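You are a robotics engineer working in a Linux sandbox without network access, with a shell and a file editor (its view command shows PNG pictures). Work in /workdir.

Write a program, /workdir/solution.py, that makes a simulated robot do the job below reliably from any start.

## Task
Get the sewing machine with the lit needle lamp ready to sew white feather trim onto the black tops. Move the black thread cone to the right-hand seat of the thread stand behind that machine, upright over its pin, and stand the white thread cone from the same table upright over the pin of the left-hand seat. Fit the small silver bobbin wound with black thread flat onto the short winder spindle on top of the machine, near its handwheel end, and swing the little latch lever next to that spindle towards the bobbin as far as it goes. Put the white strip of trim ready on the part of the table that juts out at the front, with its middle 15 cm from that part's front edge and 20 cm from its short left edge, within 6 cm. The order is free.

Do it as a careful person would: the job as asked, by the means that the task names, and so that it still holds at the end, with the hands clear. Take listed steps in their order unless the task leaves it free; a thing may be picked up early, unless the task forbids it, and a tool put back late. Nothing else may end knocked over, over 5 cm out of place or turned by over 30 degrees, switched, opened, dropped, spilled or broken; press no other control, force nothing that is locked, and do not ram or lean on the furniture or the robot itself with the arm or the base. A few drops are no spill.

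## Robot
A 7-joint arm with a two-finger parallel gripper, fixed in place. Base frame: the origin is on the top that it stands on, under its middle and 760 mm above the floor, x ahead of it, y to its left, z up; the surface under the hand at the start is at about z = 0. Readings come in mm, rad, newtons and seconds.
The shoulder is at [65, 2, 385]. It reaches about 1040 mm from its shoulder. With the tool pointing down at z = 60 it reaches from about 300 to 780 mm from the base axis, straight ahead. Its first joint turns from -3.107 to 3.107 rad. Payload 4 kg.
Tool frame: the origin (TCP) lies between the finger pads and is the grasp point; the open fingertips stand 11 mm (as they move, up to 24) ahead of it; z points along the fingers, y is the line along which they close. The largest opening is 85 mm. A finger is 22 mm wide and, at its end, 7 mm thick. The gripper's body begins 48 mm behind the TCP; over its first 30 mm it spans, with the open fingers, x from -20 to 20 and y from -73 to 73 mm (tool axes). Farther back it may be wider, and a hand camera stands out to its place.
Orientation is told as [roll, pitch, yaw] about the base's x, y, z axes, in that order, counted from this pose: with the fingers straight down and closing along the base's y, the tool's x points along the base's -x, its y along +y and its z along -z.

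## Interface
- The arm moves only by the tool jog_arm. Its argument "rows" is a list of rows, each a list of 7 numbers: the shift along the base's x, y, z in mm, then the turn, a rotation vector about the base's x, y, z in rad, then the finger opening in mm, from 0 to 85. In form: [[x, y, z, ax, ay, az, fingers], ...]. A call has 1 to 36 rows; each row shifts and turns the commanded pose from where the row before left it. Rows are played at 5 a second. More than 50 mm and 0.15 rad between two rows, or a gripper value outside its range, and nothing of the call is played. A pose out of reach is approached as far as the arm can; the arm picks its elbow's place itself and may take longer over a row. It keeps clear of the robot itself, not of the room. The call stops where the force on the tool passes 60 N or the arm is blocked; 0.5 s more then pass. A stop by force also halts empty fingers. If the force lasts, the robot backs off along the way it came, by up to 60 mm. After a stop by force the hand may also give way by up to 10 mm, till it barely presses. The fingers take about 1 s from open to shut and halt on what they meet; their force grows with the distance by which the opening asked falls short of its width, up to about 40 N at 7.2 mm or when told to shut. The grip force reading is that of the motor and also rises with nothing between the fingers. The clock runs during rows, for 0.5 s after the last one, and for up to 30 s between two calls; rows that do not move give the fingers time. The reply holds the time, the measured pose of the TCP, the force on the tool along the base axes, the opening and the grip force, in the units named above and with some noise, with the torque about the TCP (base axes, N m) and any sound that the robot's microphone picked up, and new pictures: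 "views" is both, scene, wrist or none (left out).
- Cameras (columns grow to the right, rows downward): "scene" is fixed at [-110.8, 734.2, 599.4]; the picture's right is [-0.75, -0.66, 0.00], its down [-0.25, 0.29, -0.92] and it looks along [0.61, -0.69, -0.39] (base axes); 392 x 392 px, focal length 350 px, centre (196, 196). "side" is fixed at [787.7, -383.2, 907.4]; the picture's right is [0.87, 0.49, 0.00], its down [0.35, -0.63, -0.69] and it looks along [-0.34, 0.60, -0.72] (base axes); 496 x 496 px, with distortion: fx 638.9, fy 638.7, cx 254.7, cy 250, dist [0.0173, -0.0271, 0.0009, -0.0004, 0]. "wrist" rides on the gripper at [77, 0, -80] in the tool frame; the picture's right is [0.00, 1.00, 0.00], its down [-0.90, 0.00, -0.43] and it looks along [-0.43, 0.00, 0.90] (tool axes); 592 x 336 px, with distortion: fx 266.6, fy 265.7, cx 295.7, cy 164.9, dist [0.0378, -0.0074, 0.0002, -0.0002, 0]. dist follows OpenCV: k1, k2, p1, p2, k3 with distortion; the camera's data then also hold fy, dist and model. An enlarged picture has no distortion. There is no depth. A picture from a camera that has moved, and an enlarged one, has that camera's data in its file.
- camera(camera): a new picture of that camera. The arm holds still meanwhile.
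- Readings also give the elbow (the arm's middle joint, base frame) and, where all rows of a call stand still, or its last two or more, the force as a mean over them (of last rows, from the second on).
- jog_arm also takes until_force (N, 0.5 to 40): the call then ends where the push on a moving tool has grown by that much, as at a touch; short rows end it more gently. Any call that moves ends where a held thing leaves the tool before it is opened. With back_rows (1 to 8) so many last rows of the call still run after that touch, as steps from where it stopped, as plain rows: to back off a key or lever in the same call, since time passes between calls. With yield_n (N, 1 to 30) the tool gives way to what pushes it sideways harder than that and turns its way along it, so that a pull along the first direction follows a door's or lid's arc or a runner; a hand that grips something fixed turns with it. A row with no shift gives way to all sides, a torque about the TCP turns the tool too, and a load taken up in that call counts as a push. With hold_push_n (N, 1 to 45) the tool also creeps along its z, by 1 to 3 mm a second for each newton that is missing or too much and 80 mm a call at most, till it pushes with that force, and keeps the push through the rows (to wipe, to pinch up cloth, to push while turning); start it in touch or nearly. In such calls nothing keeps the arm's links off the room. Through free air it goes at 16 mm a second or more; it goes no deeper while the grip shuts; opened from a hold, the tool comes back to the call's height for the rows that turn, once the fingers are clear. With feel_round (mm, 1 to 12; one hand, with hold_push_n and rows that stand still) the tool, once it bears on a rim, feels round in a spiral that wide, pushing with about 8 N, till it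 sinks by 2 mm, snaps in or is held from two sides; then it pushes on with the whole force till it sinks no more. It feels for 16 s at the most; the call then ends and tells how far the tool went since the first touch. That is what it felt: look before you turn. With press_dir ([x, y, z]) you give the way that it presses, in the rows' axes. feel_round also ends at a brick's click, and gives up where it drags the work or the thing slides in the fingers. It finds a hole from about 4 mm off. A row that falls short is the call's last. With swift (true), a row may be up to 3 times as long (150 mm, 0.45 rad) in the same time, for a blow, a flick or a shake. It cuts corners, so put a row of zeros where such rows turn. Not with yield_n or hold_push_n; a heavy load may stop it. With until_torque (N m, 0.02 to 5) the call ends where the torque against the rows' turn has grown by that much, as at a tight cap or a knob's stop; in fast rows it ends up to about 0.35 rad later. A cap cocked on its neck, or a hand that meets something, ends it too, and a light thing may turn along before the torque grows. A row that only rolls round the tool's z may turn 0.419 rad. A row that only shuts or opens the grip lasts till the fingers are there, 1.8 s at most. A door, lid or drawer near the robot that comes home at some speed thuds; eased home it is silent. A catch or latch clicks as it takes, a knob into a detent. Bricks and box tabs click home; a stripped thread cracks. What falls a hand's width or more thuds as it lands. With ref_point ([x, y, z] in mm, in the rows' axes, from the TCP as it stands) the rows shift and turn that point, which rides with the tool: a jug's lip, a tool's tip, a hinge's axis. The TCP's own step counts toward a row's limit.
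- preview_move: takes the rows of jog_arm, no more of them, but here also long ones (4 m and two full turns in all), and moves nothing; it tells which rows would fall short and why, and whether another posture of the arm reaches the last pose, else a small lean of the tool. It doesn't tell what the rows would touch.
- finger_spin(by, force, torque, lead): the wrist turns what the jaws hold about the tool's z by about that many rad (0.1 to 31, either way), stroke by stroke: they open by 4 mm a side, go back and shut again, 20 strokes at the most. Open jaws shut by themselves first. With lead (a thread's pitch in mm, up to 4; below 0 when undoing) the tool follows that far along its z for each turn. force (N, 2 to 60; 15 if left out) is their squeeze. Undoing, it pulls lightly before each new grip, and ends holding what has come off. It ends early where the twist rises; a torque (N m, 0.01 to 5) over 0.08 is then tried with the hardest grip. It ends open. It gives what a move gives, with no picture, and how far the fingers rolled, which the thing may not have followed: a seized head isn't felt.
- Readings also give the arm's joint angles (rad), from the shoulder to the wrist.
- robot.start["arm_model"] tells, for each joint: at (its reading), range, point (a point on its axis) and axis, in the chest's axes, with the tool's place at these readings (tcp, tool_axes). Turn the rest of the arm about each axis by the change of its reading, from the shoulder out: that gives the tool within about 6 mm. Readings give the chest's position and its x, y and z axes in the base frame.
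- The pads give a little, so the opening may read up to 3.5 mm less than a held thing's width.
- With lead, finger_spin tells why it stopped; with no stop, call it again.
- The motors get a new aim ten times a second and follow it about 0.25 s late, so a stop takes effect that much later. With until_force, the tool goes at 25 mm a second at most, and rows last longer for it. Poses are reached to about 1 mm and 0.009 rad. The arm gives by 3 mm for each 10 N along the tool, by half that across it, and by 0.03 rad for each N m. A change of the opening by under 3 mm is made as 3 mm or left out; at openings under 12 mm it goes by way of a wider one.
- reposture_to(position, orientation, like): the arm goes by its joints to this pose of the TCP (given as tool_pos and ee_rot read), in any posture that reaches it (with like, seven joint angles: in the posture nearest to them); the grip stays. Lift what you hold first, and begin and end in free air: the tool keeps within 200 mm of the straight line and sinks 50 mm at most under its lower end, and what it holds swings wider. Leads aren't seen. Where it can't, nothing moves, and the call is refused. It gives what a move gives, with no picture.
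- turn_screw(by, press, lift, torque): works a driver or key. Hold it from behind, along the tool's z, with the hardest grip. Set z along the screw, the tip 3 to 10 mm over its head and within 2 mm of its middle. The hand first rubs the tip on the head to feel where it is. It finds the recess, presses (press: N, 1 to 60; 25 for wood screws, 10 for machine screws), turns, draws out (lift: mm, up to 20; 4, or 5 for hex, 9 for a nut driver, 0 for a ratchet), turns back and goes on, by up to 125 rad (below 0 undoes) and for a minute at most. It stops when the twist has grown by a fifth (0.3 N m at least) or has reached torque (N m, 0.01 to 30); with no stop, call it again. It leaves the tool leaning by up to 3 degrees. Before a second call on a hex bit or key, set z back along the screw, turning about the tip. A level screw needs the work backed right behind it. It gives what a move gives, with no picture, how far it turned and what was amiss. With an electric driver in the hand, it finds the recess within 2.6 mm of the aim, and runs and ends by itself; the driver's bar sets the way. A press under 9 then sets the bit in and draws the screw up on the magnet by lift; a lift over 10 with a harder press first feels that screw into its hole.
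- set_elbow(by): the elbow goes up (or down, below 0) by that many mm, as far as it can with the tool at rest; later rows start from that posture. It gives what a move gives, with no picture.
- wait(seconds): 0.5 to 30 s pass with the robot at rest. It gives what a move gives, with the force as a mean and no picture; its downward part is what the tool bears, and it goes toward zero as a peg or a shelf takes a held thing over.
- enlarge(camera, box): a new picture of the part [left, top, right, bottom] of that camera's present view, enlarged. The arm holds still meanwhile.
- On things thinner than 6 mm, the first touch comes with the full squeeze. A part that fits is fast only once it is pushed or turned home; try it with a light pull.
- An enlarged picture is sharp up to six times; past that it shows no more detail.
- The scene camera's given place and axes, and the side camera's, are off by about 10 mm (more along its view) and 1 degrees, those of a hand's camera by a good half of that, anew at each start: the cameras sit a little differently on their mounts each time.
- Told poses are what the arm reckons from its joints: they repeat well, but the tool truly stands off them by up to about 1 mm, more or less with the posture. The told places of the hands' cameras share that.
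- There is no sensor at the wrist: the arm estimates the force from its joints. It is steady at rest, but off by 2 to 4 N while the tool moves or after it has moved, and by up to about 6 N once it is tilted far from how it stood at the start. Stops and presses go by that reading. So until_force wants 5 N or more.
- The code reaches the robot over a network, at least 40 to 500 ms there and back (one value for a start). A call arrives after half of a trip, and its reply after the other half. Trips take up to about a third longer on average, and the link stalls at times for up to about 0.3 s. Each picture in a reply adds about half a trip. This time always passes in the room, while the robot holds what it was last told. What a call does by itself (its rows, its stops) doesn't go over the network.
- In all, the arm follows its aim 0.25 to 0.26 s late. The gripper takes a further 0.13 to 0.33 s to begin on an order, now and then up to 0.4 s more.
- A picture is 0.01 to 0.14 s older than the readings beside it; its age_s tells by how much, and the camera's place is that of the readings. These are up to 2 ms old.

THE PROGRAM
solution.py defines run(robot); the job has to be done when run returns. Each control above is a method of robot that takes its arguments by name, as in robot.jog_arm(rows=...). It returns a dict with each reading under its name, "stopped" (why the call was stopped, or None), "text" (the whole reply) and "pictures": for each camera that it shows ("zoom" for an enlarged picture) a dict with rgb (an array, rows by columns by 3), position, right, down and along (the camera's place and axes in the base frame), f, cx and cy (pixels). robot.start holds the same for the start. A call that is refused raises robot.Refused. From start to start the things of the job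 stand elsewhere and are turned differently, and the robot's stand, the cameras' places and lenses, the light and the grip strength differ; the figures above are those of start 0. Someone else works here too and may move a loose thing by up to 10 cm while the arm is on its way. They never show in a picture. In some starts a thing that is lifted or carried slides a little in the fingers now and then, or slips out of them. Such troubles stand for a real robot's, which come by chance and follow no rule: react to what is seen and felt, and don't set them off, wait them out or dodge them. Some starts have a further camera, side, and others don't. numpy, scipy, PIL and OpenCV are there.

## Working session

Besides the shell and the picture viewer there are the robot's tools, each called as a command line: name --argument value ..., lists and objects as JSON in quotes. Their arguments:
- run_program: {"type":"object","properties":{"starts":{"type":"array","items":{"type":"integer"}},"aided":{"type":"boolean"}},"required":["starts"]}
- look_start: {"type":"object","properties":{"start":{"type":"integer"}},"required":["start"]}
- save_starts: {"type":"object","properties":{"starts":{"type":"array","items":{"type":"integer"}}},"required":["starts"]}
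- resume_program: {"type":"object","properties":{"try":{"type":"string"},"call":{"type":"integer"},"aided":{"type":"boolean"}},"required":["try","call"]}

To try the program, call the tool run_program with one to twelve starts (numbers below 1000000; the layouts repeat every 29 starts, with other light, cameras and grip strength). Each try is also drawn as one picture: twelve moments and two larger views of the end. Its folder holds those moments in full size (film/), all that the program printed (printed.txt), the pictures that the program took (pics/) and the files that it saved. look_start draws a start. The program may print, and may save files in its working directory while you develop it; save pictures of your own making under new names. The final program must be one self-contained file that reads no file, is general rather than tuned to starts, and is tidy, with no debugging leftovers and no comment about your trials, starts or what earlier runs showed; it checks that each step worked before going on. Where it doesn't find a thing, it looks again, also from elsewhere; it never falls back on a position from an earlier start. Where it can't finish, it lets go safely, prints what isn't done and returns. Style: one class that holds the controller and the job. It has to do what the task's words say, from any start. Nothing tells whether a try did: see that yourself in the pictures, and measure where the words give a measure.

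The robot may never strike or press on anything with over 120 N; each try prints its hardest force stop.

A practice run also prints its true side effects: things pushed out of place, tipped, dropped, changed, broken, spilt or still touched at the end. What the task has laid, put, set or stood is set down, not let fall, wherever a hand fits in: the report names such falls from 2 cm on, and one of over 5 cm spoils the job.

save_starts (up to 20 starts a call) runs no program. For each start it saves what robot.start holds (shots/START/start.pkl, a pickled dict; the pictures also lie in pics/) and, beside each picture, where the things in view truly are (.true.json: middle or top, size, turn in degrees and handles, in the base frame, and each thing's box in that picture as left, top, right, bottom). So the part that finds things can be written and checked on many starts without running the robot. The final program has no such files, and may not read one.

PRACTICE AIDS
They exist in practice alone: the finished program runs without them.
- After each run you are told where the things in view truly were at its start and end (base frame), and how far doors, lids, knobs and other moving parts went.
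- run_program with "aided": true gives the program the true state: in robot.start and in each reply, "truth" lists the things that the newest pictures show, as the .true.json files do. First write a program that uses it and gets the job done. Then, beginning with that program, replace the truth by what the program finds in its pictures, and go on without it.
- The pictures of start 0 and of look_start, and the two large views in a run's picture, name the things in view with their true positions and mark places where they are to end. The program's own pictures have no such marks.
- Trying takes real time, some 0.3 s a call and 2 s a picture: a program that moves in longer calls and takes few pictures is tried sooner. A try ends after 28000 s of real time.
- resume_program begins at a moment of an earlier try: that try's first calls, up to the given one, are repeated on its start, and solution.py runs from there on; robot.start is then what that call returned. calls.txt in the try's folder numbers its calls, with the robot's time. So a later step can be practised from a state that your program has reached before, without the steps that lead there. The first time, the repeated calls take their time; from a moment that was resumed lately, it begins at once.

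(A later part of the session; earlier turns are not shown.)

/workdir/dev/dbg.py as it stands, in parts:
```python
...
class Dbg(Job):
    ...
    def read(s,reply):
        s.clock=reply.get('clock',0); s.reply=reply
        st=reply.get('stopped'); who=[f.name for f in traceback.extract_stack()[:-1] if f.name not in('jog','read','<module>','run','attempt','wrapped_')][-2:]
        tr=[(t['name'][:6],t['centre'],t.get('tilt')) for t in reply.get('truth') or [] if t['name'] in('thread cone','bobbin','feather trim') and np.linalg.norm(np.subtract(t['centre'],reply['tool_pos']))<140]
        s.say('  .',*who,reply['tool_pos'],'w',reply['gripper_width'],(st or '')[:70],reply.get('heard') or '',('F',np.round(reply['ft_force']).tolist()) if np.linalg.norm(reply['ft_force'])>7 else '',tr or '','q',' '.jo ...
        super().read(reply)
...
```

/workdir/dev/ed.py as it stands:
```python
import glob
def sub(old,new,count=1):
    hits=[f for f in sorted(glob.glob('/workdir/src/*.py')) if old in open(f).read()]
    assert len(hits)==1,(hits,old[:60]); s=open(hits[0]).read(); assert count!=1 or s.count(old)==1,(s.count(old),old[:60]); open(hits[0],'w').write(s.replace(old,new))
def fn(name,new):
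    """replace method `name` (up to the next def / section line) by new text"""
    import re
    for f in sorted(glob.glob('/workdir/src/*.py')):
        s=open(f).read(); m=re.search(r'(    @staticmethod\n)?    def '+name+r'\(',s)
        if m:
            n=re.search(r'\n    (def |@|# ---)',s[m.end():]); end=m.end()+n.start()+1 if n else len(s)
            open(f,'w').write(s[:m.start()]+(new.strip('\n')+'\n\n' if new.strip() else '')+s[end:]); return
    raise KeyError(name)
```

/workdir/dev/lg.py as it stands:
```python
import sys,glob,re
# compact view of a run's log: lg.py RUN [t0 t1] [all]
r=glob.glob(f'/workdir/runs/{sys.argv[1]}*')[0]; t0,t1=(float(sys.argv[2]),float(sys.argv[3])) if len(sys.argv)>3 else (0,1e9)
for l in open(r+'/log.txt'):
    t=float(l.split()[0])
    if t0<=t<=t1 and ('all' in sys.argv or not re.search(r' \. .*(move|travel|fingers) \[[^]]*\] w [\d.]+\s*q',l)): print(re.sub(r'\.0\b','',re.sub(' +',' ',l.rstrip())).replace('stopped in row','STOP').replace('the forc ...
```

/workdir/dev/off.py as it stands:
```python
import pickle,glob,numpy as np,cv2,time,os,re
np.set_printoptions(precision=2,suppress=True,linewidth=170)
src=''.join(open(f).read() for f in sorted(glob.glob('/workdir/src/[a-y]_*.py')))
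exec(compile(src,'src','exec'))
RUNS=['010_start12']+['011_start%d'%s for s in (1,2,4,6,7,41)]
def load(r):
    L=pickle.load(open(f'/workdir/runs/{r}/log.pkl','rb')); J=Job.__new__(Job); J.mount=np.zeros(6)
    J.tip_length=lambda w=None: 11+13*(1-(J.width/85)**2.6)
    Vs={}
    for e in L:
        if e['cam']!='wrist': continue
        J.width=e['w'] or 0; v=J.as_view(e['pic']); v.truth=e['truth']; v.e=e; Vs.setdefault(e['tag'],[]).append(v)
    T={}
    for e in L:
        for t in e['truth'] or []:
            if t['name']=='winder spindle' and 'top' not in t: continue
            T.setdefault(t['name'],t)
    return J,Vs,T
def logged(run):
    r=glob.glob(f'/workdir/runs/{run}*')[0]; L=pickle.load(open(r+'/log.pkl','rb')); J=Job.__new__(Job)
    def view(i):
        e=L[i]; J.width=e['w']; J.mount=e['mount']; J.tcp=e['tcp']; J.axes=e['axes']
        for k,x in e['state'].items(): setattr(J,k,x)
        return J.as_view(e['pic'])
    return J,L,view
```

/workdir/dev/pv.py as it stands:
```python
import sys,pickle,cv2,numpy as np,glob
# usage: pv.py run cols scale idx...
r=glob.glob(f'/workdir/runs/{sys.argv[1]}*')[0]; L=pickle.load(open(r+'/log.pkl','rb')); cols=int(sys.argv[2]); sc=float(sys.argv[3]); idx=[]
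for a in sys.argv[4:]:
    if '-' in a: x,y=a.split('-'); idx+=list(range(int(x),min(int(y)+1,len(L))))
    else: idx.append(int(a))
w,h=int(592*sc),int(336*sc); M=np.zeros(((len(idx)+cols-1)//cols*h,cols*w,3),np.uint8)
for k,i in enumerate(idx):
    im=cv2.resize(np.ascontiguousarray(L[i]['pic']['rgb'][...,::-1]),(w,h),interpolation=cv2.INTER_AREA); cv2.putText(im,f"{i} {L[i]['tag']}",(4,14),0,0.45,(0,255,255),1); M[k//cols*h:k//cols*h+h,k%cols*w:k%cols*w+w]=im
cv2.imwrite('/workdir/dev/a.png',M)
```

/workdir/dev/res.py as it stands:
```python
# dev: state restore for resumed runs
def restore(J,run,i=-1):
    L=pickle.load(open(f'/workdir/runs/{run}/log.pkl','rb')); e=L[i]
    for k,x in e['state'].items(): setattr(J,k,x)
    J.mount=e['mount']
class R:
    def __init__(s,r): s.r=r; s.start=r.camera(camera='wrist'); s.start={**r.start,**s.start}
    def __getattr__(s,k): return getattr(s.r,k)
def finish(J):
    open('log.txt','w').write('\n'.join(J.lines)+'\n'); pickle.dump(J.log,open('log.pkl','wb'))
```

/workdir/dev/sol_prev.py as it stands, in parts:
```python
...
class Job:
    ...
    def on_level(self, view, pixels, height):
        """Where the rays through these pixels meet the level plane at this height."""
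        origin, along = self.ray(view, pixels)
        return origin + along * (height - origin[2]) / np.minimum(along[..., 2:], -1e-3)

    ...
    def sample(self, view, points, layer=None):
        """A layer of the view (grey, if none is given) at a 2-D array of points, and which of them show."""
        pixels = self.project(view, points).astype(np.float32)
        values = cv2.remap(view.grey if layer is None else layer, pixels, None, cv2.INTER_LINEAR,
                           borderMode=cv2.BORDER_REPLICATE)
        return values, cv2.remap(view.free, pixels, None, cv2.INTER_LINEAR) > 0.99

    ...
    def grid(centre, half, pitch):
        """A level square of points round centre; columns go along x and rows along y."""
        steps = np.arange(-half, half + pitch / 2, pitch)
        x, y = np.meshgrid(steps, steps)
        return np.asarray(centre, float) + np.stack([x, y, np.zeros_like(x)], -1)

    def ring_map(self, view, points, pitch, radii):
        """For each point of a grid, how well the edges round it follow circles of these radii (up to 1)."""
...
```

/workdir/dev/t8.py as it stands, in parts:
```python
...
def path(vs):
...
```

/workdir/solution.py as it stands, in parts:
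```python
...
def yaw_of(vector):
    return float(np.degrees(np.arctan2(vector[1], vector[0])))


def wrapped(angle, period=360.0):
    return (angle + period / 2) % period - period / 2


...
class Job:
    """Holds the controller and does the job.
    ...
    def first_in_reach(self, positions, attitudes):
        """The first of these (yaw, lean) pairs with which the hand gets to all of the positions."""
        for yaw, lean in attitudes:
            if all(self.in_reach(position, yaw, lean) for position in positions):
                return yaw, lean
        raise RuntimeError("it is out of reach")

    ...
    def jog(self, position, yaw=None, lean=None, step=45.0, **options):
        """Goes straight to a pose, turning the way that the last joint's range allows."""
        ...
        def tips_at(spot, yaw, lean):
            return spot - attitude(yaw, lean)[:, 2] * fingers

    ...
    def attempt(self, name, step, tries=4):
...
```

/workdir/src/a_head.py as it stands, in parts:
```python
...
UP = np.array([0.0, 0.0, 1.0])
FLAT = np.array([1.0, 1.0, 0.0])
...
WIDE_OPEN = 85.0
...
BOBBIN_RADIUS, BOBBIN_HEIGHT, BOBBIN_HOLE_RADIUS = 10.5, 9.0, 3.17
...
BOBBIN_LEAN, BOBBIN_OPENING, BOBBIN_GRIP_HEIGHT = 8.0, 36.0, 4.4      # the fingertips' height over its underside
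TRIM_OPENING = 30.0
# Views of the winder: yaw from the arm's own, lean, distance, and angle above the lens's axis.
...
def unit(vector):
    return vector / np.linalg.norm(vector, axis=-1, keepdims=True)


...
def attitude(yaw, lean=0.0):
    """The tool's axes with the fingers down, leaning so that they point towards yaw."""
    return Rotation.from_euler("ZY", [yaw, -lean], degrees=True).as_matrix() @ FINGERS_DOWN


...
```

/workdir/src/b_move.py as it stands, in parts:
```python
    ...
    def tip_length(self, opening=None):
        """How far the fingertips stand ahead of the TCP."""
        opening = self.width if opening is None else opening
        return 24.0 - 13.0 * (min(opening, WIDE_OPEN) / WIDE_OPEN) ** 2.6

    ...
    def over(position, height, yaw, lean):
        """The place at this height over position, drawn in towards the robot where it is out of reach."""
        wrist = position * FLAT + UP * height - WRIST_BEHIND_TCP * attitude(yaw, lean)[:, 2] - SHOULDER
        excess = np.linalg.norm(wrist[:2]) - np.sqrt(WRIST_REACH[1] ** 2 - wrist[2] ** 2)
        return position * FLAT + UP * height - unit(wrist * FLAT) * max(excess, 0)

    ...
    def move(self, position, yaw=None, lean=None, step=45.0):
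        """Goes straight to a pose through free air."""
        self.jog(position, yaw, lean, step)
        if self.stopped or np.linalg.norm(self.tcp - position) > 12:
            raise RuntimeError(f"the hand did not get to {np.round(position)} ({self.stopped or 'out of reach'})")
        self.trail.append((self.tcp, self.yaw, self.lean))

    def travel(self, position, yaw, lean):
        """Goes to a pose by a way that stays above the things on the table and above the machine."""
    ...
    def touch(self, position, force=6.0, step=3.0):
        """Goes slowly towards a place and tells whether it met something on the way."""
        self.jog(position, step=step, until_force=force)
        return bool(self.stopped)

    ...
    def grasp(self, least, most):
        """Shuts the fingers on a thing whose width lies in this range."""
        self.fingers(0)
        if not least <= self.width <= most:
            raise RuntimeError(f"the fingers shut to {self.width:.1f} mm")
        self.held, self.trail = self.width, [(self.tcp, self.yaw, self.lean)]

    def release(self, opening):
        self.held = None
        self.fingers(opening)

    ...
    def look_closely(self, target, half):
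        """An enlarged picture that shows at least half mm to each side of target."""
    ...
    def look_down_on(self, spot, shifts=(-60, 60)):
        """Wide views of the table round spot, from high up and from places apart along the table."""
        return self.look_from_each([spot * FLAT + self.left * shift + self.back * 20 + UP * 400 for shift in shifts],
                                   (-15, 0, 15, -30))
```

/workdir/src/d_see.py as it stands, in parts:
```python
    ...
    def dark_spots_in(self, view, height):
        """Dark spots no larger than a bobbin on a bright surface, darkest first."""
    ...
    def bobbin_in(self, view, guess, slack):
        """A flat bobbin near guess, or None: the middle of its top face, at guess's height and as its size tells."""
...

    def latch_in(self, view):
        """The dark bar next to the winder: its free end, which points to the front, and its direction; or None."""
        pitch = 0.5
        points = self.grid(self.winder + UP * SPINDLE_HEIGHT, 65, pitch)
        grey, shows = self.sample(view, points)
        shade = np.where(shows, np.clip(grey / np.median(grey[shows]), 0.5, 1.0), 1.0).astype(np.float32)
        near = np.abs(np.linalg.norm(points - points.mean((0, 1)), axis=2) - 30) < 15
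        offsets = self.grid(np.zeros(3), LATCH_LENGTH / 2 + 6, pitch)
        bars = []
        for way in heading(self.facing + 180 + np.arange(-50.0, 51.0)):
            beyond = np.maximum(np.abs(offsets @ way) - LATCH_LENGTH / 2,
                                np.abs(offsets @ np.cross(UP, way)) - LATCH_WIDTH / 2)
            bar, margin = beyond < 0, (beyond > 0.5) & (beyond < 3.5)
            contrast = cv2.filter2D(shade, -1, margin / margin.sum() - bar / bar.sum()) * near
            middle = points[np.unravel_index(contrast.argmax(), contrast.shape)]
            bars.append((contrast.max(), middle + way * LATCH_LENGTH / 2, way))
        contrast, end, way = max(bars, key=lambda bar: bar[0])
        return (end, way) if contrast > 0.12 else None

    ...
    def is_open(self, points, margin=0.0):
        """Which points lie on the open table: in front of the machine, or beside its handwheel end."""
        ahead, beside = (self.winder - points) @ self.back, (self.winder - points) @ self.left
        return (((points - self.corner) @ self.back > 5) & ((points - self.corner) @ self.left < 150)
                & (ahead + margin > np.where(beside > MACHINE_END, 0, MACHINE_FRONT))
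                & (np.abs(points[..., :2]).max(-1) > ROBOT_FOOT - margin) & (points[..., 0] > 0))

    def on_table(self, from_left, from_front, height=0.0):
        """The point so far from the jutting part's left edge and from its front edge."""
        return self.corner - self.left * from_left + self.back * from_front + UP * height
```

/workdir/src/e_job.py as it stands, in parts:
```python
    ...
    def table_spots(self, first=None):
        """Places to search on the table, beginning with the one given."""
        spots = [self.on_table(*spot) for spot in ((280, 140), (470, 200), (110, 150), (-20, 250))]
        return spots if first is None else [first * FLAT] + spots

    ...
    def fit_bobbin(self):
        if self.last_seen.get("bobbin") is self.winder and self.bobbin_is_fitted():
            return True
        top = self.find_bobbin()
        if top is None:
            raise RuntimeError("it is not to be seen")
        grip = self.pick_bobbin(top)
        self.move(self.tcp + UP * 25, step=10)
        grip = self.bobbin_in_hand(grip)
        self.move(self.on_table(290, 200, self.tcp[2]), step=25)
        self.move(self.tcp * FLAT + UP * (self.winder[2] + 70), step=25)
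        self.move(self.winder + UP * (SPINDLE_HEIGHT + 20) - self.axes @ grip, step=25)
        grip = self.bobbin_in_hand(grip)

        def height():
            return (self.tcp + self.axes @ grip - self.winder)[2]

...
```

resume_program --try "023_start13" --call 84 --aided true

```text
start 13: the program crashed; ended at 181 s after 36 calls; force stops 0; side effects: none; picture: runs/027_start13/film.png
truly, at the start (base frame, mm): thread cone middle [760.0, 67.0, 318.0], turned -135.0 degrees; thread stand second seat top [619.0, -32.0, 260.0], turned -135.0 degrees; thread cone middle [407.0, 343.0, 58.0], turned 3.0 degrees; thread stand first seat top [760.0, 67.0, 260.0], turned -135.0 degrees; bobbin middle [493.0, 391.0, 5.0], turned 124.0 degrees; winder spindle top [682.0, 308.0, 226.0], turned -135.0 degrees; bobbin winder latch middle [664.0, 283.0, 233.0], turned to 0.0 degrees (shut 0.0, open 26.0); feather trim middle [247.0, 177.0, 1.0], its own corners [[149.0, 257.0, 1.0], [332.0, 82.0, 2.0], [350.0, 106.0, 1.0], [172.0, 276.0, 1.0]], 100% lying open; sewing table front strip top [170.0, 156.0, 0.0], turned -135.0 degrees
truly, at the end (base frame, mm): thread cone middle [618.0, -31.0, 318.0], turned -125.0 degrees; thread stand second seat top [619.0, -32.0, 260.0], turned -135.0 degrees; thread cone middle [762.0, 66.0, 318.0], turned 3.0 degrees; thread stand first seat top [760.0, 67.0, 260.0], turned -135.0 degrees; bobbin middle [530.0, 339.0, 10.0], turned 100.0 degrees; winder spindle top [682.0, 308.0, 226.0], turned -135.0 degrees; bobbin winder latch middle [664.0, 283.0, 233.0], turned to 0.0 degrees (shut 0.0, open 26.0); feather trim middle [247.0, 177.0, 1.0], its own corners [[149.0, 257.0, 1.0], [332.0,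 82.0, 2.0], [350.0, 106.0, 1.0], [172.0, 276.0, 1.0]], 100% lying open; sewing table front strip top [170.0, 156.0, 0.0], turned -135.0 degrees; reverse lever middle [588.0, 332.0, 56.0], turned to -0.0 degrees (shut 0.0, open 24.0); stitch length dial middle [617.0, 331.0, 98.0], turned to 0.0 degrees (shut -90.0, open 90.0); power switch middle [596.0, 312.0, 176.0], turned to 14.0 degrees (shut -14.0, open 14.0); needle lamp button middle [621.0, 335.0, 176.0], slid to -0.0 (shut 0.0, open 3.0); sew button middle [641.0, 356.0, 176.0], slid to -0.0 (shut 0.0, open 3.0); handwheel middle [582.0, 207.0, 150.0], turned to 0.0 degrees (shut 0.0, open 360.0); winder spindle middle [682.0, 308.0, 225.0], turned to 0.0 degrees (shut 0.0, open 360.0)
truly, parts that move: bobbin winder latch turns from 0 (shut) to 26 (open) degrees: 0 at the start, 0 to 0 on the way, 0 at the end; power switch turns from -14 (shut) to 14 (open) degrees: 14 at the start, 14 to 14 on the way, 14 at the end; handwheel turns from 0 (shut) to 360 (open) degrees: 0 at the start, 0 to 0 on the way, 0 at the end; winder spindle turns from 0 (shut) to 360 (open) degrees: 0 at the start, 0 to 0 on the way, 0 at the end; needle lamp button slides from 0 (shut) to 3 (open) mm: -0 at the start, -0 to -0 on the way, -0 at the end; sew button slides from 0 (shut) to 3 (open) mm: -0 at the start, -0 to -0 on the way, -0 at the end; stitch length dial turns from -90 (shut) to 90 (open) degrees: 0 at the start, 0 to 0 on the way, 0 at the end; reverse lever turns from 0 (shut) to 24 (open) degrees: -0 at the start, -0 to -0 on the way, -0 at the end
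0 found [495. 390.   9.] [([493.0, 391.0, 5.0], 0)]
  dropped from 197
1 found [529. 336.   9.] [([530.0, 339.0, 10.0], 90)]
Traceback (most recent call last):
  File "solution.py", line 1052, in run
    J.pick_bobbin(top); J.move(J.tcp+UP*25); J.move(J.on_table(290,200,J.tcp[2])); h=rng.uniform(100,290)
    ~~~~~~~~~~~~~^^^^^
  File "solution.py", line 817, in pick_bobbin
    raise RuntimeError("it is no longer where it was")
RuntimeError: it is no longer where it was
```

```bash
cd /workdir; python dev/lg.py 027 165 1000 | cut -c1-200; python dev/pv.py 027_start13 2 1.0 4-7; tail -3 runs/027_start13/calls.txt
```

```text
 167.3 PIC 4 look_from_each
 167.3 = dark_spots_in [[529.91, 337.09, 9], [633.59, 577.24, 9], [496.8, 225.82, 9], [548.52, 282.51, 9], [477.86, 236.07, 9], [541.18, 261.94, 9]]
 167.3 PIC 5 find_bobbin
 167.3 = bobbin_in None
 167.3 PIC 6 find_bobbin
 167.3 = bobbin_in None
 167.3 PIC 7 find_bobbin
 167.3 = bobbin_in None
 167.3 PIC 8 find_bobbin
 167.3 = bobbin_in None
 167.3 PIC 9 find_bobbin
 167.3 = bobbin_in None
 167.3 PIC 10 find_bobbin
 167.3 = bobbin_in None
 172.7 PIC 11 look_from_each
 172.7 = dark_spots_in [[527.73, 336.76, 9], [632.33, 577.13, 9], [485.69, 224.22, 9], [445.16, 180.6, 9], [550.45, 280.07, 9], [643.12, 358.16, 9], [626.15, 336.7, 9], [545.74, 261.53, 9]]
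 172.7 PIC 12 find_bobbin
 172.7 = bobbin_in {'top': [528.51, 336.08, 9], 'by_size': [531.14, 334.44, -1.1]}
 179.7 . travel move [525.8, 338.3, 83.9] w 35.6 [('bobbin', [530, 339, 10], 90)] q 0.8 1 0.3 1.4 -0.1 0.8 1.8
 180.7 . pick_bobbin move [526, 338, 82.8] w 35.6 [('bobbin', [530, 339, 10], 90)] q 0.8 1 0.3 1.4 -0.1 0.8 1.8
 180.7 PIC 13 pick_bobbin
 180.7 = bobbin_in None
118 179.7 s jog_arm
119 180.7 s jog_arm
120 181.0 s enlarge
```

View /workdir/dev/a.png

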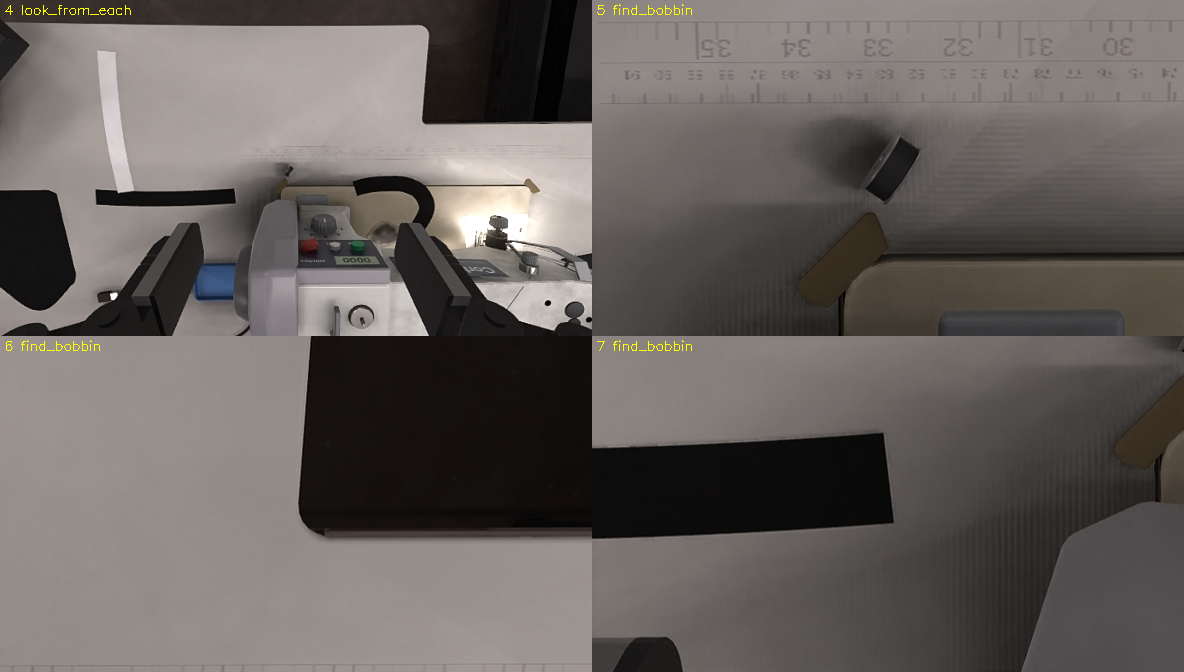

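```bash
cd /workdir/dev; python - <<'E'
from ed import *
sub('''    def latch_in(self, view):''','''    def bobbin_edge_in(self, view, guess):
        """The band of thread of a bobbin on its edge near guess: its middle and the way of its axle; or None."""
        points = self.grid(guess * FLAT + UP * BOBBIN_RADIUS, 25, 0.4)
        grey = cv2.GaussianBlur(self.sample(view, points)[0], (0, 0), 1.5)
        seed = np.where(np.linalg.norm((points - guess) * FLAT, axis=2) < 9, grey, 255).argmin()
        darkest, ground = grey.flat[seed], np.median(grey)
        labels = cv2.connectedComponents((grey < 0.72 * darkest + 0.28 * ground).astype(np.uint8))[1]
        band = points[labels == labels.flat[seed]]
        if darkest > 0.55 * ground or len(band) < 100:
            return None
        ways = np.linalg.svd(band - band.mean(0), full_matrices=False)[2][:2]
        length, width = np.sqrt(12) * (band @ ways.T).std(0)
        return (band.mean(0), ways[1]) if 15 < length < 26 and 4.5 < width < 0.65 * length else None

    def latch_in(self, view):''')
fn('find_bobbin','''
    def look_for_bobbin(self, guess):
        """What an enlarged picture shows at guess: a flat bobbin, a bobbin on its edge, both or neither."""
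        view = self.look_closely(guess, 30)
        return self.bobbin_in(view, guess, 12), self.bobbin_edge_in(view, guess)

    def find_bobbin(self):
        """The middle of the top face of the bobbin where it lies flat. One that stands on its edge is tipped over."""
        self.opening = WIDE_OPEN
        for spot in self.table_spots(self.last_seen.get("bobbin")):
            guesses = [guess for view in self.look_down_on(spot, shifts=(0,))
                       for guess in self.dark_spots_in(view, BOBBIN_HEIGHT)[:5] if any(self.look_for_bobbin(guess))]
            for guess in guesses:
                self.look_down_on(guess, shifts=(0,))
                flat, on_edge = self.look_for_bobbin(guess)
                if flat:
                    self.last_seen["bobbin"] = flat.top
                    return flat.top
                if on_edge:
                    self.last_seen["bobbin"] = guess
                    self.tip_over(*on_edge)
                    raise RuntimeError("it stood on its edge")
        raise RuntimeError("it is not to be seen")

    def tip_over(self, middle, axle):
        """Nudges the top of a bobbin that stands on its edge, towards the open middle of the table."""
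        way = axle * np.sign(axle @ (self.on_table(290, 150) - middle))
        self.fingers(0)
        start = middle * FLAT + UP * 18 - way * 24 - attitude(self.facing, STEEP_LEAN)[:, 2] * self.tip_length()
        self.travel(start + UP * 40, self.facing, STEEP_LEAN)
        if self.touch(start, force=8, step=5):
            raise RuntimeError("the fingers met something beside it")
        self.touch(start + way * 26, force=8)
        self.move(self.tcp + UP * 40)
''')
sub('''        top = self.find_bobbin()
        if top is None:
            raise RuntimeError("it is not to be seen")
        grip = self.pick_bobbin(top)
''','''        top = self.find_bobbin()
        if not self.is_open(top, -65):
            self.draw_out_bobbin(top)
            top = self.find_bobbin()
        grip = self.pick_bobbin(top, BOBBIN_LEAN)
''')
fn('pick_bobbin','''
    def pick_bobbin(self, top, lean):
        """Grips the bobbin by its rim; gives the middle of its underside in the tool's axes."""
        fingers = attitude(self.facing, lean)[:, 2] * self.tip_length(2 * BOBBIN_RADIUS)
        self.opening = BOBBIN_OPENING
        self.travel(top * FLAT - fingers + UP * 60, self.facing, lean)
        for clearance in (60, 18):
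            self.move(top * FLAT - fingers + UP * clearance)
            bobbin = self.bobbin_in(self.look_closely(top, 24), top, 12)
            if not bobbin:
                raise RuntimeError("it is no longer where it was")
            self.last_seen["bobbin"] = top = bobbin.top
        self.move(top * FLAT - fingers + UP * 16)
        low = top * FLAT - fingers + UP * (BOBBIN_GRIP_HEIGHT + (lean - BOBBIN_LEAN) / 10)
        for _ in range(2):
            if self.touch(low, force=8) and self.tcp[2] > low[2] + 3:
                raise RuntimeError("the fingers met something on the way down")
        self.grasp(17, 24)
        return self.axes.T @ (top * FLAT - self.tcp)

    def draw_out_bobbin(self, top):
        """Moves a bobbin that lies close to the machine out to where the hand can stand upright over it."""
        self.pick_bobbin(top, STEEP_LEAN)
        place = top + unit(self.on_table(290, 150, top[2]) - top) * 80
        shift = place - self.last_seen["bobbin"]
        for step in (UP * 5, shift, -UP * 4):
            self.move(self.tcp + step, step=10)
        self.release(BOBBIN_OPENING)
        self.last_seen["bobbin"] = place
        self.move(self.tcp + UP * 40)
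''')
sub('''TRIM_OPENING = 30.0''','''STEEP_LEAN = 24.0            # keeps the hand off the machine when the fingers work close in front of it
TRIM_OPENING = 30.0''')
E
cat > t23.py <<'E'
from off import *
for r in sorted(glob.glob('/workdir/runs/02[1237]_*')):
    r=os.path.basename(r); J,L,view=logged(r)
    for i,e in enumerate(L):
        if e['tag']=='find_bobbin':
            v=view(i); g=J.on_level(v,np.array(v.rgb.shape[1::-1])/2,9); x=J.bobbin_edge_in(v,g)
            if x: print(r,i,g,x,bool(J.bobbin_in(v,g,12)))
E
python t23.py; grep -n "def is_open" -A7 ../src/d_see.py
```

```text
027_start13 5 [531.26 336.92   9.  ] (array([532.78, 337.53,  10.5 ]), array([-0.98, -0.19, -0.  ])) False
027_start13 12 [529.29 335.79   9.  ] (array([534.  , 337.21,  10.5 ]), array([-0.98, -0.22, -0.  ])) True
188:    def is_open(self, points, margin=0.0):
189-        """Which points lie on the open table: in front of the machine, or beside its handwheel end."""
190-        ahead, beside = (self.winder - points) @ self.back, (self.winder - points) @ self.left
191-        return (((points - self.corner) @ self.back > 5) & ((points - self.corner) @ self.left < 150)
192-                & (ahead + margin > np.where(beside > MACHINE_END, 0, MACHINE_FRONT))
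193-                & (np.abs(points[..., :2]).max(-1) > ROBOT_FOOT - margin) & (points[..., 0] > 0))
194-
195-    def on_table(self, from_left, from_front, height=0.0):
```

```bash
cd /workdir; cat > dev/x2.py <<'E'
def tru(J,name):
    return [(t['centre'],t.get('tilt')) for t in J.reply.get('truth') or [] if t['name']==name]
def run(robot):
    J=Dbg(R(robot)); restore(J,'023_start13'); rng=np.random.default_rng(2)
    def get():
        top=J.find_bobbin(); J.fingers(85); print('  found',top.round(),tru(J,'bobbin'))
        if not J.is_open(top,-65): J.draw_out_bobbin(top); print('  drawn out'); top=J.find_bobbin()
        J.pick_bobbin(top,8); return True
    try:
        for k in range(10):
            if not J.attempt('bobbin',get): print(tru(J,'bobbin')); break
            J.move(J.tcp+UP*25); J.move(J.on_table(290,200,J.tcp[2])); h=rng.uniform(100,290)
            J.move(J.tcp*FLAT+UP*(h-50),step=25); J.held=None; J.opening=30; J.jog(J.tcp+UP*75,step=25); print(k,'dropped from',round(h),'t',J.clock)
    finally: finish(J)
E
cat src/[a-z]_*.py dev/dbg.py dev/res.py dev/x2.py > solution.py
```

```text
(no output)
```

resume_program --try "027_start13" --call 120 --aided true

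```text
start 13: the program ran to its end; ended at 364 s after 163 calls; force stops 0; side effects: none; picture: runs/028_start13/film.png
truly, at the start (base frame, mm): thread cone middle [760.0, 67.0, 318.0], turned -135.0 degrees; thread stand second seat top [619.0, -32.0, 260.0], turned -135.0 degrees; thread cone middle [407.0, 343.0, 58.0], turned 3.0 degrees; thread stand first seat top [760.0, 67.0, 260.0], turned -135.0 degrees; bobbin middle [493.0, 391.0, 5.0], turned 124.0 degrees; winder spindle top [682.0, 308.0, 226.0], turned -135.0 degrees; bobbin winder latch middle [664.0, 283.0, 233.0], turned to 0.0 degrees (shut 0.0, open 26.0); feather trim middle [247.0, 177.0, 1.0], its own corners [[149.0, 257.0, 1.0], [332.0, 82.0, 2.0], [350.0, 106.0, 1.0], [172.0, 276.0, 1.0]], 100% lying open; sewing table front strip top [170.0, 156.0, 0.0], turned -135.0 degrees
truly, at the end (base frame, mm): thread cone middle [618.0, -31.0, 318.0], turned -125.0 degrees; thread stand second seat top [619.0, -32.0, 260.0], turned -135.0 degrees; thread cone middle [762.0, 66.0, 318.0], turned 3.0 degrees; thread stand first seat top [760.0, 67.0, 260.0], turned -135.0 degrees; bobbin middle [405.0, 315.0, 10.0], turned 111.0 degrees; winder spindle top [682.0, 308.0, 226.0], turned -135.0 degrees; bobbin winder latch middle [664.0, 283.0, 233.0], turned to 0.0 degrees (shut 0.0, open 26.0); feather trim middle [247.0, 177.0, 1.0], its own corners [[149.0, 257.0, 1.0], [332.0, 82.0, 2.0], [350.0, 106.0, 1.0], [172.0, 276.0, 1.0]], 100% lying open; sewing table front strip top [170.0, 156.0, 0.0], turned -135.0 degrees; power switch middle [596.0, 312.0, 176.0], turned to 14.0 degrees (shut -14.0, open 14.0); handwheel middle [582.0, 207.0, 150.0], turned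 to 0.0 degrees (shut 0.0, open 360.0); reverse lever middle [588.0, 332.0, 56.0], turned to -0.0 degrees (shut 0.0, open 24.0); needle lamp button middle [621.0, 335.0, 176.0], slid to -0.0 (shut 0.0, open 3.0); stitch length dial middle [617.0, 331.0, 98.0], turned to 0.0 degrees (shut -90.0, open 90.0); sew button middle [641.0, 356.0, 176.0], slid to -0.0 (shut 0.0, open 3.0); feather trim middle [402.0, 136.0, 1.0], its own corners [[480.0, 240.0, 1.0], [298.0, 57.0, 1.0], [317.0, 35.0, 1.0], [503.0, 220.0, 1.0]], 100% lying open
truly, parts that move: bobbin winder latch turns from 0 (shut) to 26 (open) degrees: 0 at the start, 0 to 0 on the way, 0 at the end; power switch turns from -14 (shut) to 14 (open) degrees: 14 at the start, 14 to 14 on the way, 14 at the end; needle lamp button slides from 0 (shut) to 3 (open) mm: -0 at the start, -0 to -0 on the way, -0 at the end; sew button slides from 0 (shut) to 3 (open) mm: -0 at the start, -0 to -0 on the way, -0 at the end; winder spindle turns from 0 (shut) to 360 (open) degrees: 0 at the start, 0 to 0 on the way, 0 at the end; stitch length dial turns from -90 (shut) to 90 (open) degrees: 0 at the start, 0 to 0 on the way, 0 at the end; handwheel turns from 0 (shut) to 360 (open) degrees: 0 at the start, 0 to 0 on the way, 0 at the end; reverse lever turns from 0 (shut) to 24 (open) degrees: -0 at the start, -0 to -0 on the way, -0 at the end
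  found [553. 340.   9.] [([551.0, 341.0, 5.0], 180)]
  drawn out
0 dropped from 150 t 247.8
  found [486. 366.   9.] [([484.0, 367.0, 5.0], 0)]
1 dropped from 157 t 274.5
bobbin: it stood on its edge
  found [407. 313.   9.] [([405.0, 315.0, 10.0], 90)]
bobbin: it is no longer where it was
  found [406. 315.   9.] [([405.0, 315.0, 10.0], 90)]
bobbin: it is no longer where it was
  found [407. 314.   9.] [([405.0, 315.0, 10.0], 90)]
bobbin: it is no longer where it was
[([405.0, 315.0, 10.0], 90)]
```

```bash
cd /workdir; head -3 runs/028_start13/printed.txt; python dev/lg.py 028 275 320 all | grep -v "None$\|PIC.*look_for" | cut -c1-190 | sed 's/ q .*//' | head -40; grep PIC runs/028_start13/log.txt | awk '$1>275 && $1<325 {printf "%s:%s ", $3, $4}'
```

```text
  found [553. 340.   9.] [([551.0, 341.0, 5.0], 180)]
  drawn out
0 dropped from 150 t 247.8
 276.3 . look_from travel [460.5, 341.8, 339.8] w 84.8
 277.9 . travel move [499.6, 353.3, 398.9] w 84.8
 277.9 PIC 36 look_from_each
 277.9 = dark_spots_in [[393.91, 310.69, 9], [632.28, 576.99, 9], [476.69, 235.03, 9], [550.15, 286.3, 9], [497.2, 224.73, 9], [541.55, 264.66, 9], [641.91, 356.85, 9], [481.26, 234.11, 9]]
 277.9 = bobbin_in {'top': [393.86, 311.31, 9], 'by_size': [399.74, 318.32, 52.62]}
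 277.9 = bobbin_edge_in [[394.36, 310.29, 10.5], [0.94, 0.34, 0]]
 282.2 . travel move [408.3, 295.8, 400.6] w 84.8
 282.2 PIC 42 look_from_each
 282.2 = bobbin_edge_in [[396.68, 311.48, 10.5], [0.93, 0.37, 0]]
 285.5 . tip_over fingers [408.5, 295.8, 400.1] w 0
 287.5 . tip_over travel [368, 309.2, 340.8] w 0
 289.5 . travel move [367.7, 309.8, 79.5] w 0 [('bobbin', [394, 312, 10], 90)]
 291.9 . tip_over touch [367.9, 309.4, 40] w 0 [('bobbin', [394, 312, 10], 90)]
 294.5 . tip_over touch [390.6, 319.8, 41.7] w 0 [('bobbin', [405, 315, 10], 90)]
 295.5 . tip_over move [390.5, 319.3, 80.8] w 0 [('bobbin', [405, 315, 10], 90)]
 297.1 . clear_hand fingers [390.4, 319.6, 80.4] w 12 [('bobbin', [405, 315, 10], 90)]
 298.7 . _run_code clear_hand [391, 319.6, 160.3] w 12
 300.9 . clear_hand fingers [390.9, 319.8, 160.6] w 85.2
 302.6 . look_from travel [390.7, 320.1, 340.5] w 85.2
 304.6 . travel move [408.2, 296.7, 400.1] w 85.2
 304.6 PIC 44 look_from_each
 304.6 = dark_spots_in [[404.39, 313.68, 9], [475.35, 234.58, 9], [497.19, 223.28, 9], [550.53, 280.7, 9], [304.67, 63.54, 9]]
 304.6 = bobbin_in {'top': [406.64, 315.03, 9], 'by_size': [404.75, 316.03, 33.51]}
 304.6 = bobbin_edge_in [[407.03, 314.2, 10.5], [-0.93, -0.36, -0]]
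 308.5 . travel move [418.1, 299.3, 398.7] w 85.2
 308.5 PIC 50 look_from_each
 308.5 = bobbin_in {'top': [407.41, 313.11, 9], 'by_size': [406.91, 313.52, 17.37]}
 308.5 = bobbin_edge_in [[407.12, 314.06, 10.5], [-0.93, -0.36, -0]]
 310.6 . get fingers [418.1, 299.3, 398.9] w 85.2
 313 . pick_bobbin travel [405.4, 314.6, 341.5] w 36.4
 315.1 . travel move [404.7, 315, 82.4] w 36.4 [('bobbin', [405, 315, 10], 90)]
 316.1 . pick_bobbin move [405.7, 315.9, 83.9] w 36.4 [('bobbin', [405, 315, 10], 90)]
 316.1 PIC 52 pick_bobbin
 318.2 . clear_hand fingers [405.5, 315.8, 83.7] w 48.4 [('bobbin', [405, 315, 10], 90)]
36:look_from_each 37:look_for_bobbin 38:look_for_bobbin 39:look_for_bobbin 40:look_for_bobbin 41:look_for_bobbin 42:look_from_each 43:look_for_bobbin 44:look_from_each 45:look_for_bobbin 46:look_for_bobbin 47:look_for_bobbin 48:look_for_bobbin 49:look_for_bobbin 50:look_from_each 51:look_for_bobbin 52:pick_bobbin 
```

```bash
cd /workdir; python dev/pv.py 028_start13 3 0.66 37 43 45 51 52 53; python dev/lg.py 028 180 215 all | grep "tip_over\|edge_in \[" | cut -c1-130| sed 's/ q .*//'; cd dev; python - <<'E'
from off import *
J,L,view=logged('028_start13')
for i in (37,43,45,51):
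    v=view(i); guess=J.on_level(v,np.array(v.rgb.shape[1::-1])/2,9); pitch=max(0.2, np.linalg.norm(guess - v.origin) / v.focal[0]); points=J.grid(guess,24.5,pitch); scales=(0.9,0.95,1,1.05,1.1)
    h,r=(np.array([J.ring_map(v,points,pitch,[ra*s]) for s in scales]) for ra in (3.17,10.5)); b=np.unravel_index((h+r).argmax(),h.shape); print(i,h[b],r[b],b[0])
E
```

```text
37 0.40655088 0.4692123 4
43 0.29369718 0.4972456 2
45 0.454427 0.38091254 4
51 0.40002084 0.41554856 3
```

View /workdir/dev/a.png

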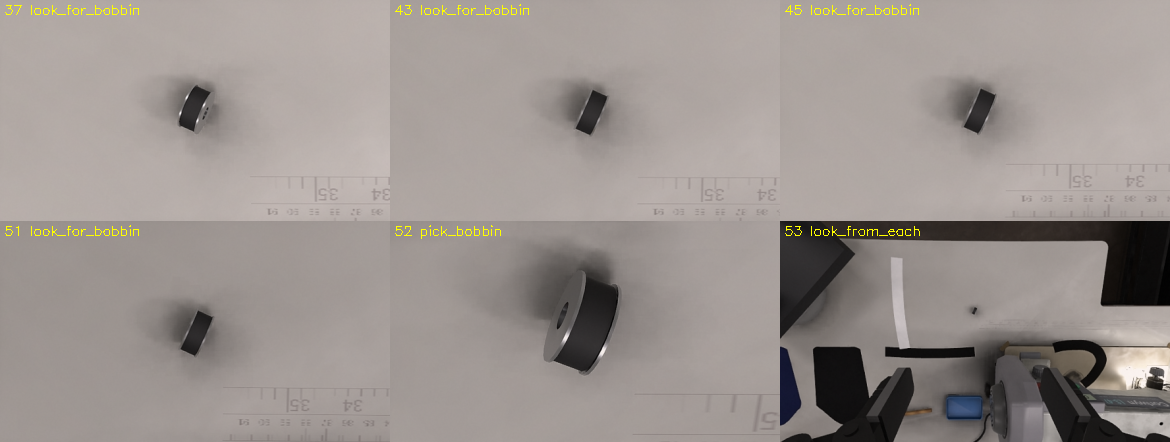

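```bash
cd /workdir/dev; python - <<'E'
from ed import *
fn('tip_over','')
fn('draw_out_bobbin','''
    def lay_bobbin_out(self, spot, yaw, tilt):
        """Takes the bobbin from spot, tilts it by so much and lays it down on the open middle of the table."""
        place = self.on_table(290, 140)
        yaw, lean = self.first_in_reach([spot, spot + UP * 200], [(self.facing + wrapped(yaw - self.facing, 180) + turn, lean)
                                                                  for lean in (STEEP_LEAN, 12) for turn in (0, -180)])
        self.opening = BOBBIN_OPENING
        self.travel(self.tips_at(spot + UP * 200, yaw, lean), yaw, lean)
        self.grip_bobbin(spot)
        self.last_seen["bobbin"] = place
        self.move(self.tcp + UP * 15, step=10)
        self.move(self.tips_at(place + UP * 22, yaw, lean), step=20)
        self.move(self.tips_at(place + UP * 22, self.facing, lean - tilt), self.facing, lean - tilt)
        self.touch(self.tcp - UP * 22, step=2)
        self.release(BOBBIN_OPENING)
        self.move(self.tcp + UP * 40)
''')
fn('pick_bobbin','''
    def grip_bobbin(self, spot):
        """Lowers the fingers to both sides of the bobbin at spot and grips it by its rim."""
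        height = BOBBIN_GRIP_HEIGHT + (self.lean - BOBBIN_LEAN) / 10
        low = self.tips_at(spot * FLAT + UP * height, self.yaw, self.lean)
        for step in (5 if self.tcp[2] > low[2] + 30 else 3, 3):
            if self.touch(low, force=8, step=step) and self.tcp[2] > low[2] + 3:
                raise RuntimeError("the fingers met something on the way down")
        self.grasp(17, 24)

    def pick_bobbin(self, top):
        """Picks the flat bobbin up after two closer looks; gives the middle of its underside in the tool's axes."""
        yaw, lean = self.facing, BOBBIN_LEAN
        self.opening = BOBBIN_OPENING
        for clearance in (60, 18):
            self.travel(self.tips_at(top * FLAT + UP * clearance, yaw, lean), yaw, lean)
            bobbin = self.bobbin_in(self.look_closely(top, 24), top, 12)
            if not bobbin:
                raise RuntimeError("it is no longer where it was")
            self.last_seen["bobbin"] = top = bobbin.top
        self.move(self.tips_at(top * FLAT + UP * 16, yaw, lean))
        self.grip_bobbin(top)
        return self.axes.T @ (top * FLAT - self.tcp)
''')
fn('find_bobbin','''
    def find_bobbin(self):
        """The bobbin as seen from straight above: its place, and the way of its axle if it stands on its edge."""
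        self.opening = WIDE_OPEN
        for spot in self.table_spots(self.last_seen.get("bobbin")):
            guesses = [guess for view in self.look_down_on(spot, shifts=(0,))
                       for guess in self.dark_spots_in(view, BOBBIN_HEIGHT)[:5] if any(self.look_for_bobbin(guess))]
            for guess in guesses:
                self.look_down_on(guess, shifts=(0,))
                flat, on_edge = self.look_for_bobbin(guess)
                if flat or on_edge:
                    self.last_seen["bobbin"] = guess
                    return on_edge or (flat.top, None)
        raise RuntimeError("it is not to be seen")

    def find_flat_bobbin(self):
        """The middle of the bobbin's top face, once it lies flat where the hand can stand upright over it."""
        for _ in range(3):
            spot, axle = self.find_bobbin()
            if axle is not None:
                self.lay_bobbin_out(spot, yaw_of(axle), 50)
            elif not self.is_open(spot, -65):
                self.lay_bobbin_out(spot, self.facing, 0)
            else:
                return spot
        raise RuntimeError("it does not lie flat on the open table")
''')
sub('''        top = self.find_bobbin()
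        if not self.is_open(top, -65):
            self.draw_out_bobbin(top)
            top = self.find_bobbin()
        grip = self.pick_bobbin(top, BOBBIN_LEAN)
''','''        grip = self.pick_bobbin(self.find_flat_bobbin())
''')
sub('''    @staticmethod
    def in_reach(''','''    def tips_at(self, spot, yaw, lean):
        """The TCP's place that puts the tips of nearly shut fingers at spot."""
        return spot - attitude(yaw, lean)[:, 2] * self.tip_length(2 * BOBBIN_RADIUS)

    @staticmethod
    def in_reach(''')
sub("for step in (5 if self.tcp[2] > low[2] + 30 else 3, 3):\n            if self.touch(low, force=8, step=step)","for _ in range(2):\n            if self.touch(low, force=8, step=4)")
E
python - <<'E'
s=open('/workdir/dev/x2.py').read()
a=s.index("        top=J.find_bobbin()"); b=s.index("    try:")
s=s[:a]+"        top=J.find_flat_bobbin(); J.fingers(85); print('  found',top.round(),tru(J,'bobbin'))\n        J.pick_bobbin(top); return True\n"+s[b:]
s=s.replace("def run(robot):","def lo(s,spot,yaw,tilt): print('  lay out',spot.round(),round(yaw),tilt); Job.lay_bobbin_out(s,spot,yaw,tilt)\nDbg.lay_bobbin_out=lo\ndef run(robot):").replace('default_rng(2)','default_rng(3)').replace('range(10)','range(14)')
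open('/workdir/dev/x2.py','w').write(s)
E
cd ..; cat src/[a-z]_*.py dev/dbg.py dev/res.py dev/x2.py > solution.py; tail -2 runs/028_start13/calls.txt
```

```text
282 361.7 s jog_arm
283 363.6 s jog_arm
```

resume_program --try "023_start13" --call 84 --aided true

```text
start 13: the program ran to its end; ended at 333 s after 202 calls; force stops 0; side effects: bobbin black was dropped, not set down; picture: runs/029_start13/film.png
truly, at the start (base frame, mm): thread cone middle [760.0, 67.0, 318.0], turned -135.0 degrees; thread stand second seat top [619.0, -32.0, 260.0], turned -135.0 degrees; thread cone middle [407.0, 343.0, 58.0], turned 3.0 degrees; thread stand first seat top [760.0, 67.0, 260.0], turned -135.0 degrees; bobbin middle [493.0, 391.0, 5.0], turned 124.0 degrees; winder spindle top [682.0, 308.0, 226.0], turned -135.0 degrees; bobbin winder latch middle [664.0, 283.0, 233.0], turned to 0.0 degrees (shut 0.0, open 26.0); feather trim middle [247.0, 177.0, 1.0], its own corners [[149.0, 257.0, 1.0], [332.0, 82.0, 2.0], [350.0, 106.0, 1.0], [172.0, 276.0, 1.0]], 100% lying open; sewing table front strip top [170.0, 156.0, 0.0], turned -135.0 degrees
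truly, at the end (base frame, mm): thread cone middle [618.0, -31.0, 318.0], turned -125.0 degrees; thread stand second seat top [619.0, -32.0, 260.0], turned -135.0 degrees; thread cone middle [762.0, 66.0, 318.0], turned 3.0 degrees; thread stand first seat top [760.0, 67.0, 260.0], turned -135.0 degrees; bobbin middle [107.0, 88.0, 10.0], turned 74.0 degrees; winder spindle top [682.0, 308.0, 226.0], turned -135.0 degrees; bobbin winder latch middle [664.0, 283.0, 233.0], turned to 0.0 degrees (shut 0.0, open 26.0); feather trim middle [247.0, 177.0, 1.0], its own corners [[149.0, 257.0, 1.0], [332.0, 82.0, 2.0], [350.0, 106.0, 1.0], [172.0, 277.0, 1.0]], 100% lying open; sewing table front strip top [170.0, 156.0, 0.0], turned -135.0 degrees; handwheel middle [582.0, 207.0, 150.0], turned to 0.0 degrees (shut 0.0, open 360.0); power switch middle [596.0, 312.0, 176.0], turned to 14.0 degrees (shut -14.0, open 14.0); needle lamp button middle [621.0, 335.0, 176.0], slid to -0.0 (shut 0.0, open 3.0); winder spindle middle [682.0, 308.0, 225.0], turned to 0.0 degrees (shut 0.0, open 360.0)
truly, parts that move: bobbin winder latch turns from 0 (shut) to 26 (open) degrees: 0 at the start, 0 to 0 on the way, 0 at the end; power switch turns from -14 (shut) to 14 (open) degrees: 14 at the start, 14 to 14 on the way, 14 at the end; needle lamp button slides from 0 (shut) to 3 (open) mm: -0 at the start, -0 to -0 on the way, -0 at the end; sew button slides from 0 (shut) to 3 (open) mm: -0 at the start, -0 to -0 on the way, -0 at the end; winder spindle turns from 0 (shut) to 360 (open) degrees: 0 at the start, 0 to 0 on the way, 0 at the end; stitch length dial turns from -90 (shut) to 90 (open) degrees: 0 at the start, 0 to 0 on the way, 0 at the end; handwheel turns from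 0 (shut) to 360 (open) degrees: 0 at the start, 0 to 0 on the way, 0 at the end; reverse lever turns from 0 (shut) to 24 (open) degrees: -0 at the start, -0 to -0 on the way, -0 at the end
  found [494. 390.   9.] [([493.0, 391.0, 5.0], 0)]
0 dropped from 116 t 167.2
  found [474. 341.   9.] [([472.0, 342.0, 5.0], 0)]
1 dropped from 145 t 194.2
  found [474. 339.   9.] [([472.0, 340.0, 5.0], 0)]
2 dropped from 252 t 223.2
  found [451. 335.   9.] [([450.0, 336.0, 5.0], 0)]
3 dropped from 211 t 250.4
bobbin: it is not to be seen
bobbin: it is not to be seen
bobbin: it is not to be seen
bobbin: it is not to be seen
[([107.0, 88.0, 10.0], 90)]
```

```bash
cd /workdir; cat > dev/x3.py <<'E'
def tru(J,name):
    return [(t['centre'],t.get('tilt')) for t in J.reply.get('truth') or [] if t['name']==name]
def lo(s,spot,yaw,tilt): print('  lay out',spot.round(),round(yaw),tilt); Job.lay_bobbin_out(s,spot,yaw,tilt); print('    ->',tru(s,'bobbin'))
Dbg.lay_bobbin_out=lo
def run(robot):
    J=Dbg(R(robot)); restore(J,'023_start13')
    def get():
        J.top=J.find_flat_bobbin(); return True
    try:
        for (a,b,yaw,edge) in ((230,262,-225,1),(330,120,-170,1),(200,285,-45,0),(420,250,-190,1),(120,200,-255,1)):
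            if not J.attempt('bobbin',get): break
            J.opening=36; J.travel(J.tips_at(J.top+UP*30,-45,24),-45,24); J.grip_bobbin(J.top); J.move(J.tcp+UP*20)
            p=J.on_table(a,b)
            if edge:
                J.move(J.on_table(290,140,80),lean=0); J.move(J.tcp,yaw); J.move(J.tcp,lean=-66); J.move(J.tips_at(p+UP*30,yaw,-66))
            else: J.move(J.tips_at(p+UP*30,-45,24))
            J.touch(J.tcp-UP*30,step=2); J.release(32); J.move(J.tcp+UP*40); print('put',tru(J,'bobbin'))
            J.move(J.on_table(290,140,250)); J.move(J.on_table(290,140,340),lean=0); J.last_seen['bobbin']=p
        print(J.attempt('bobbin',J.fit_bobbin))
    finally: finish(J)
E
cat src/[a-z]_*.py dev/dbg.py dev/res.py dev/x3.py > solution.py
```

```text
(no output)
```

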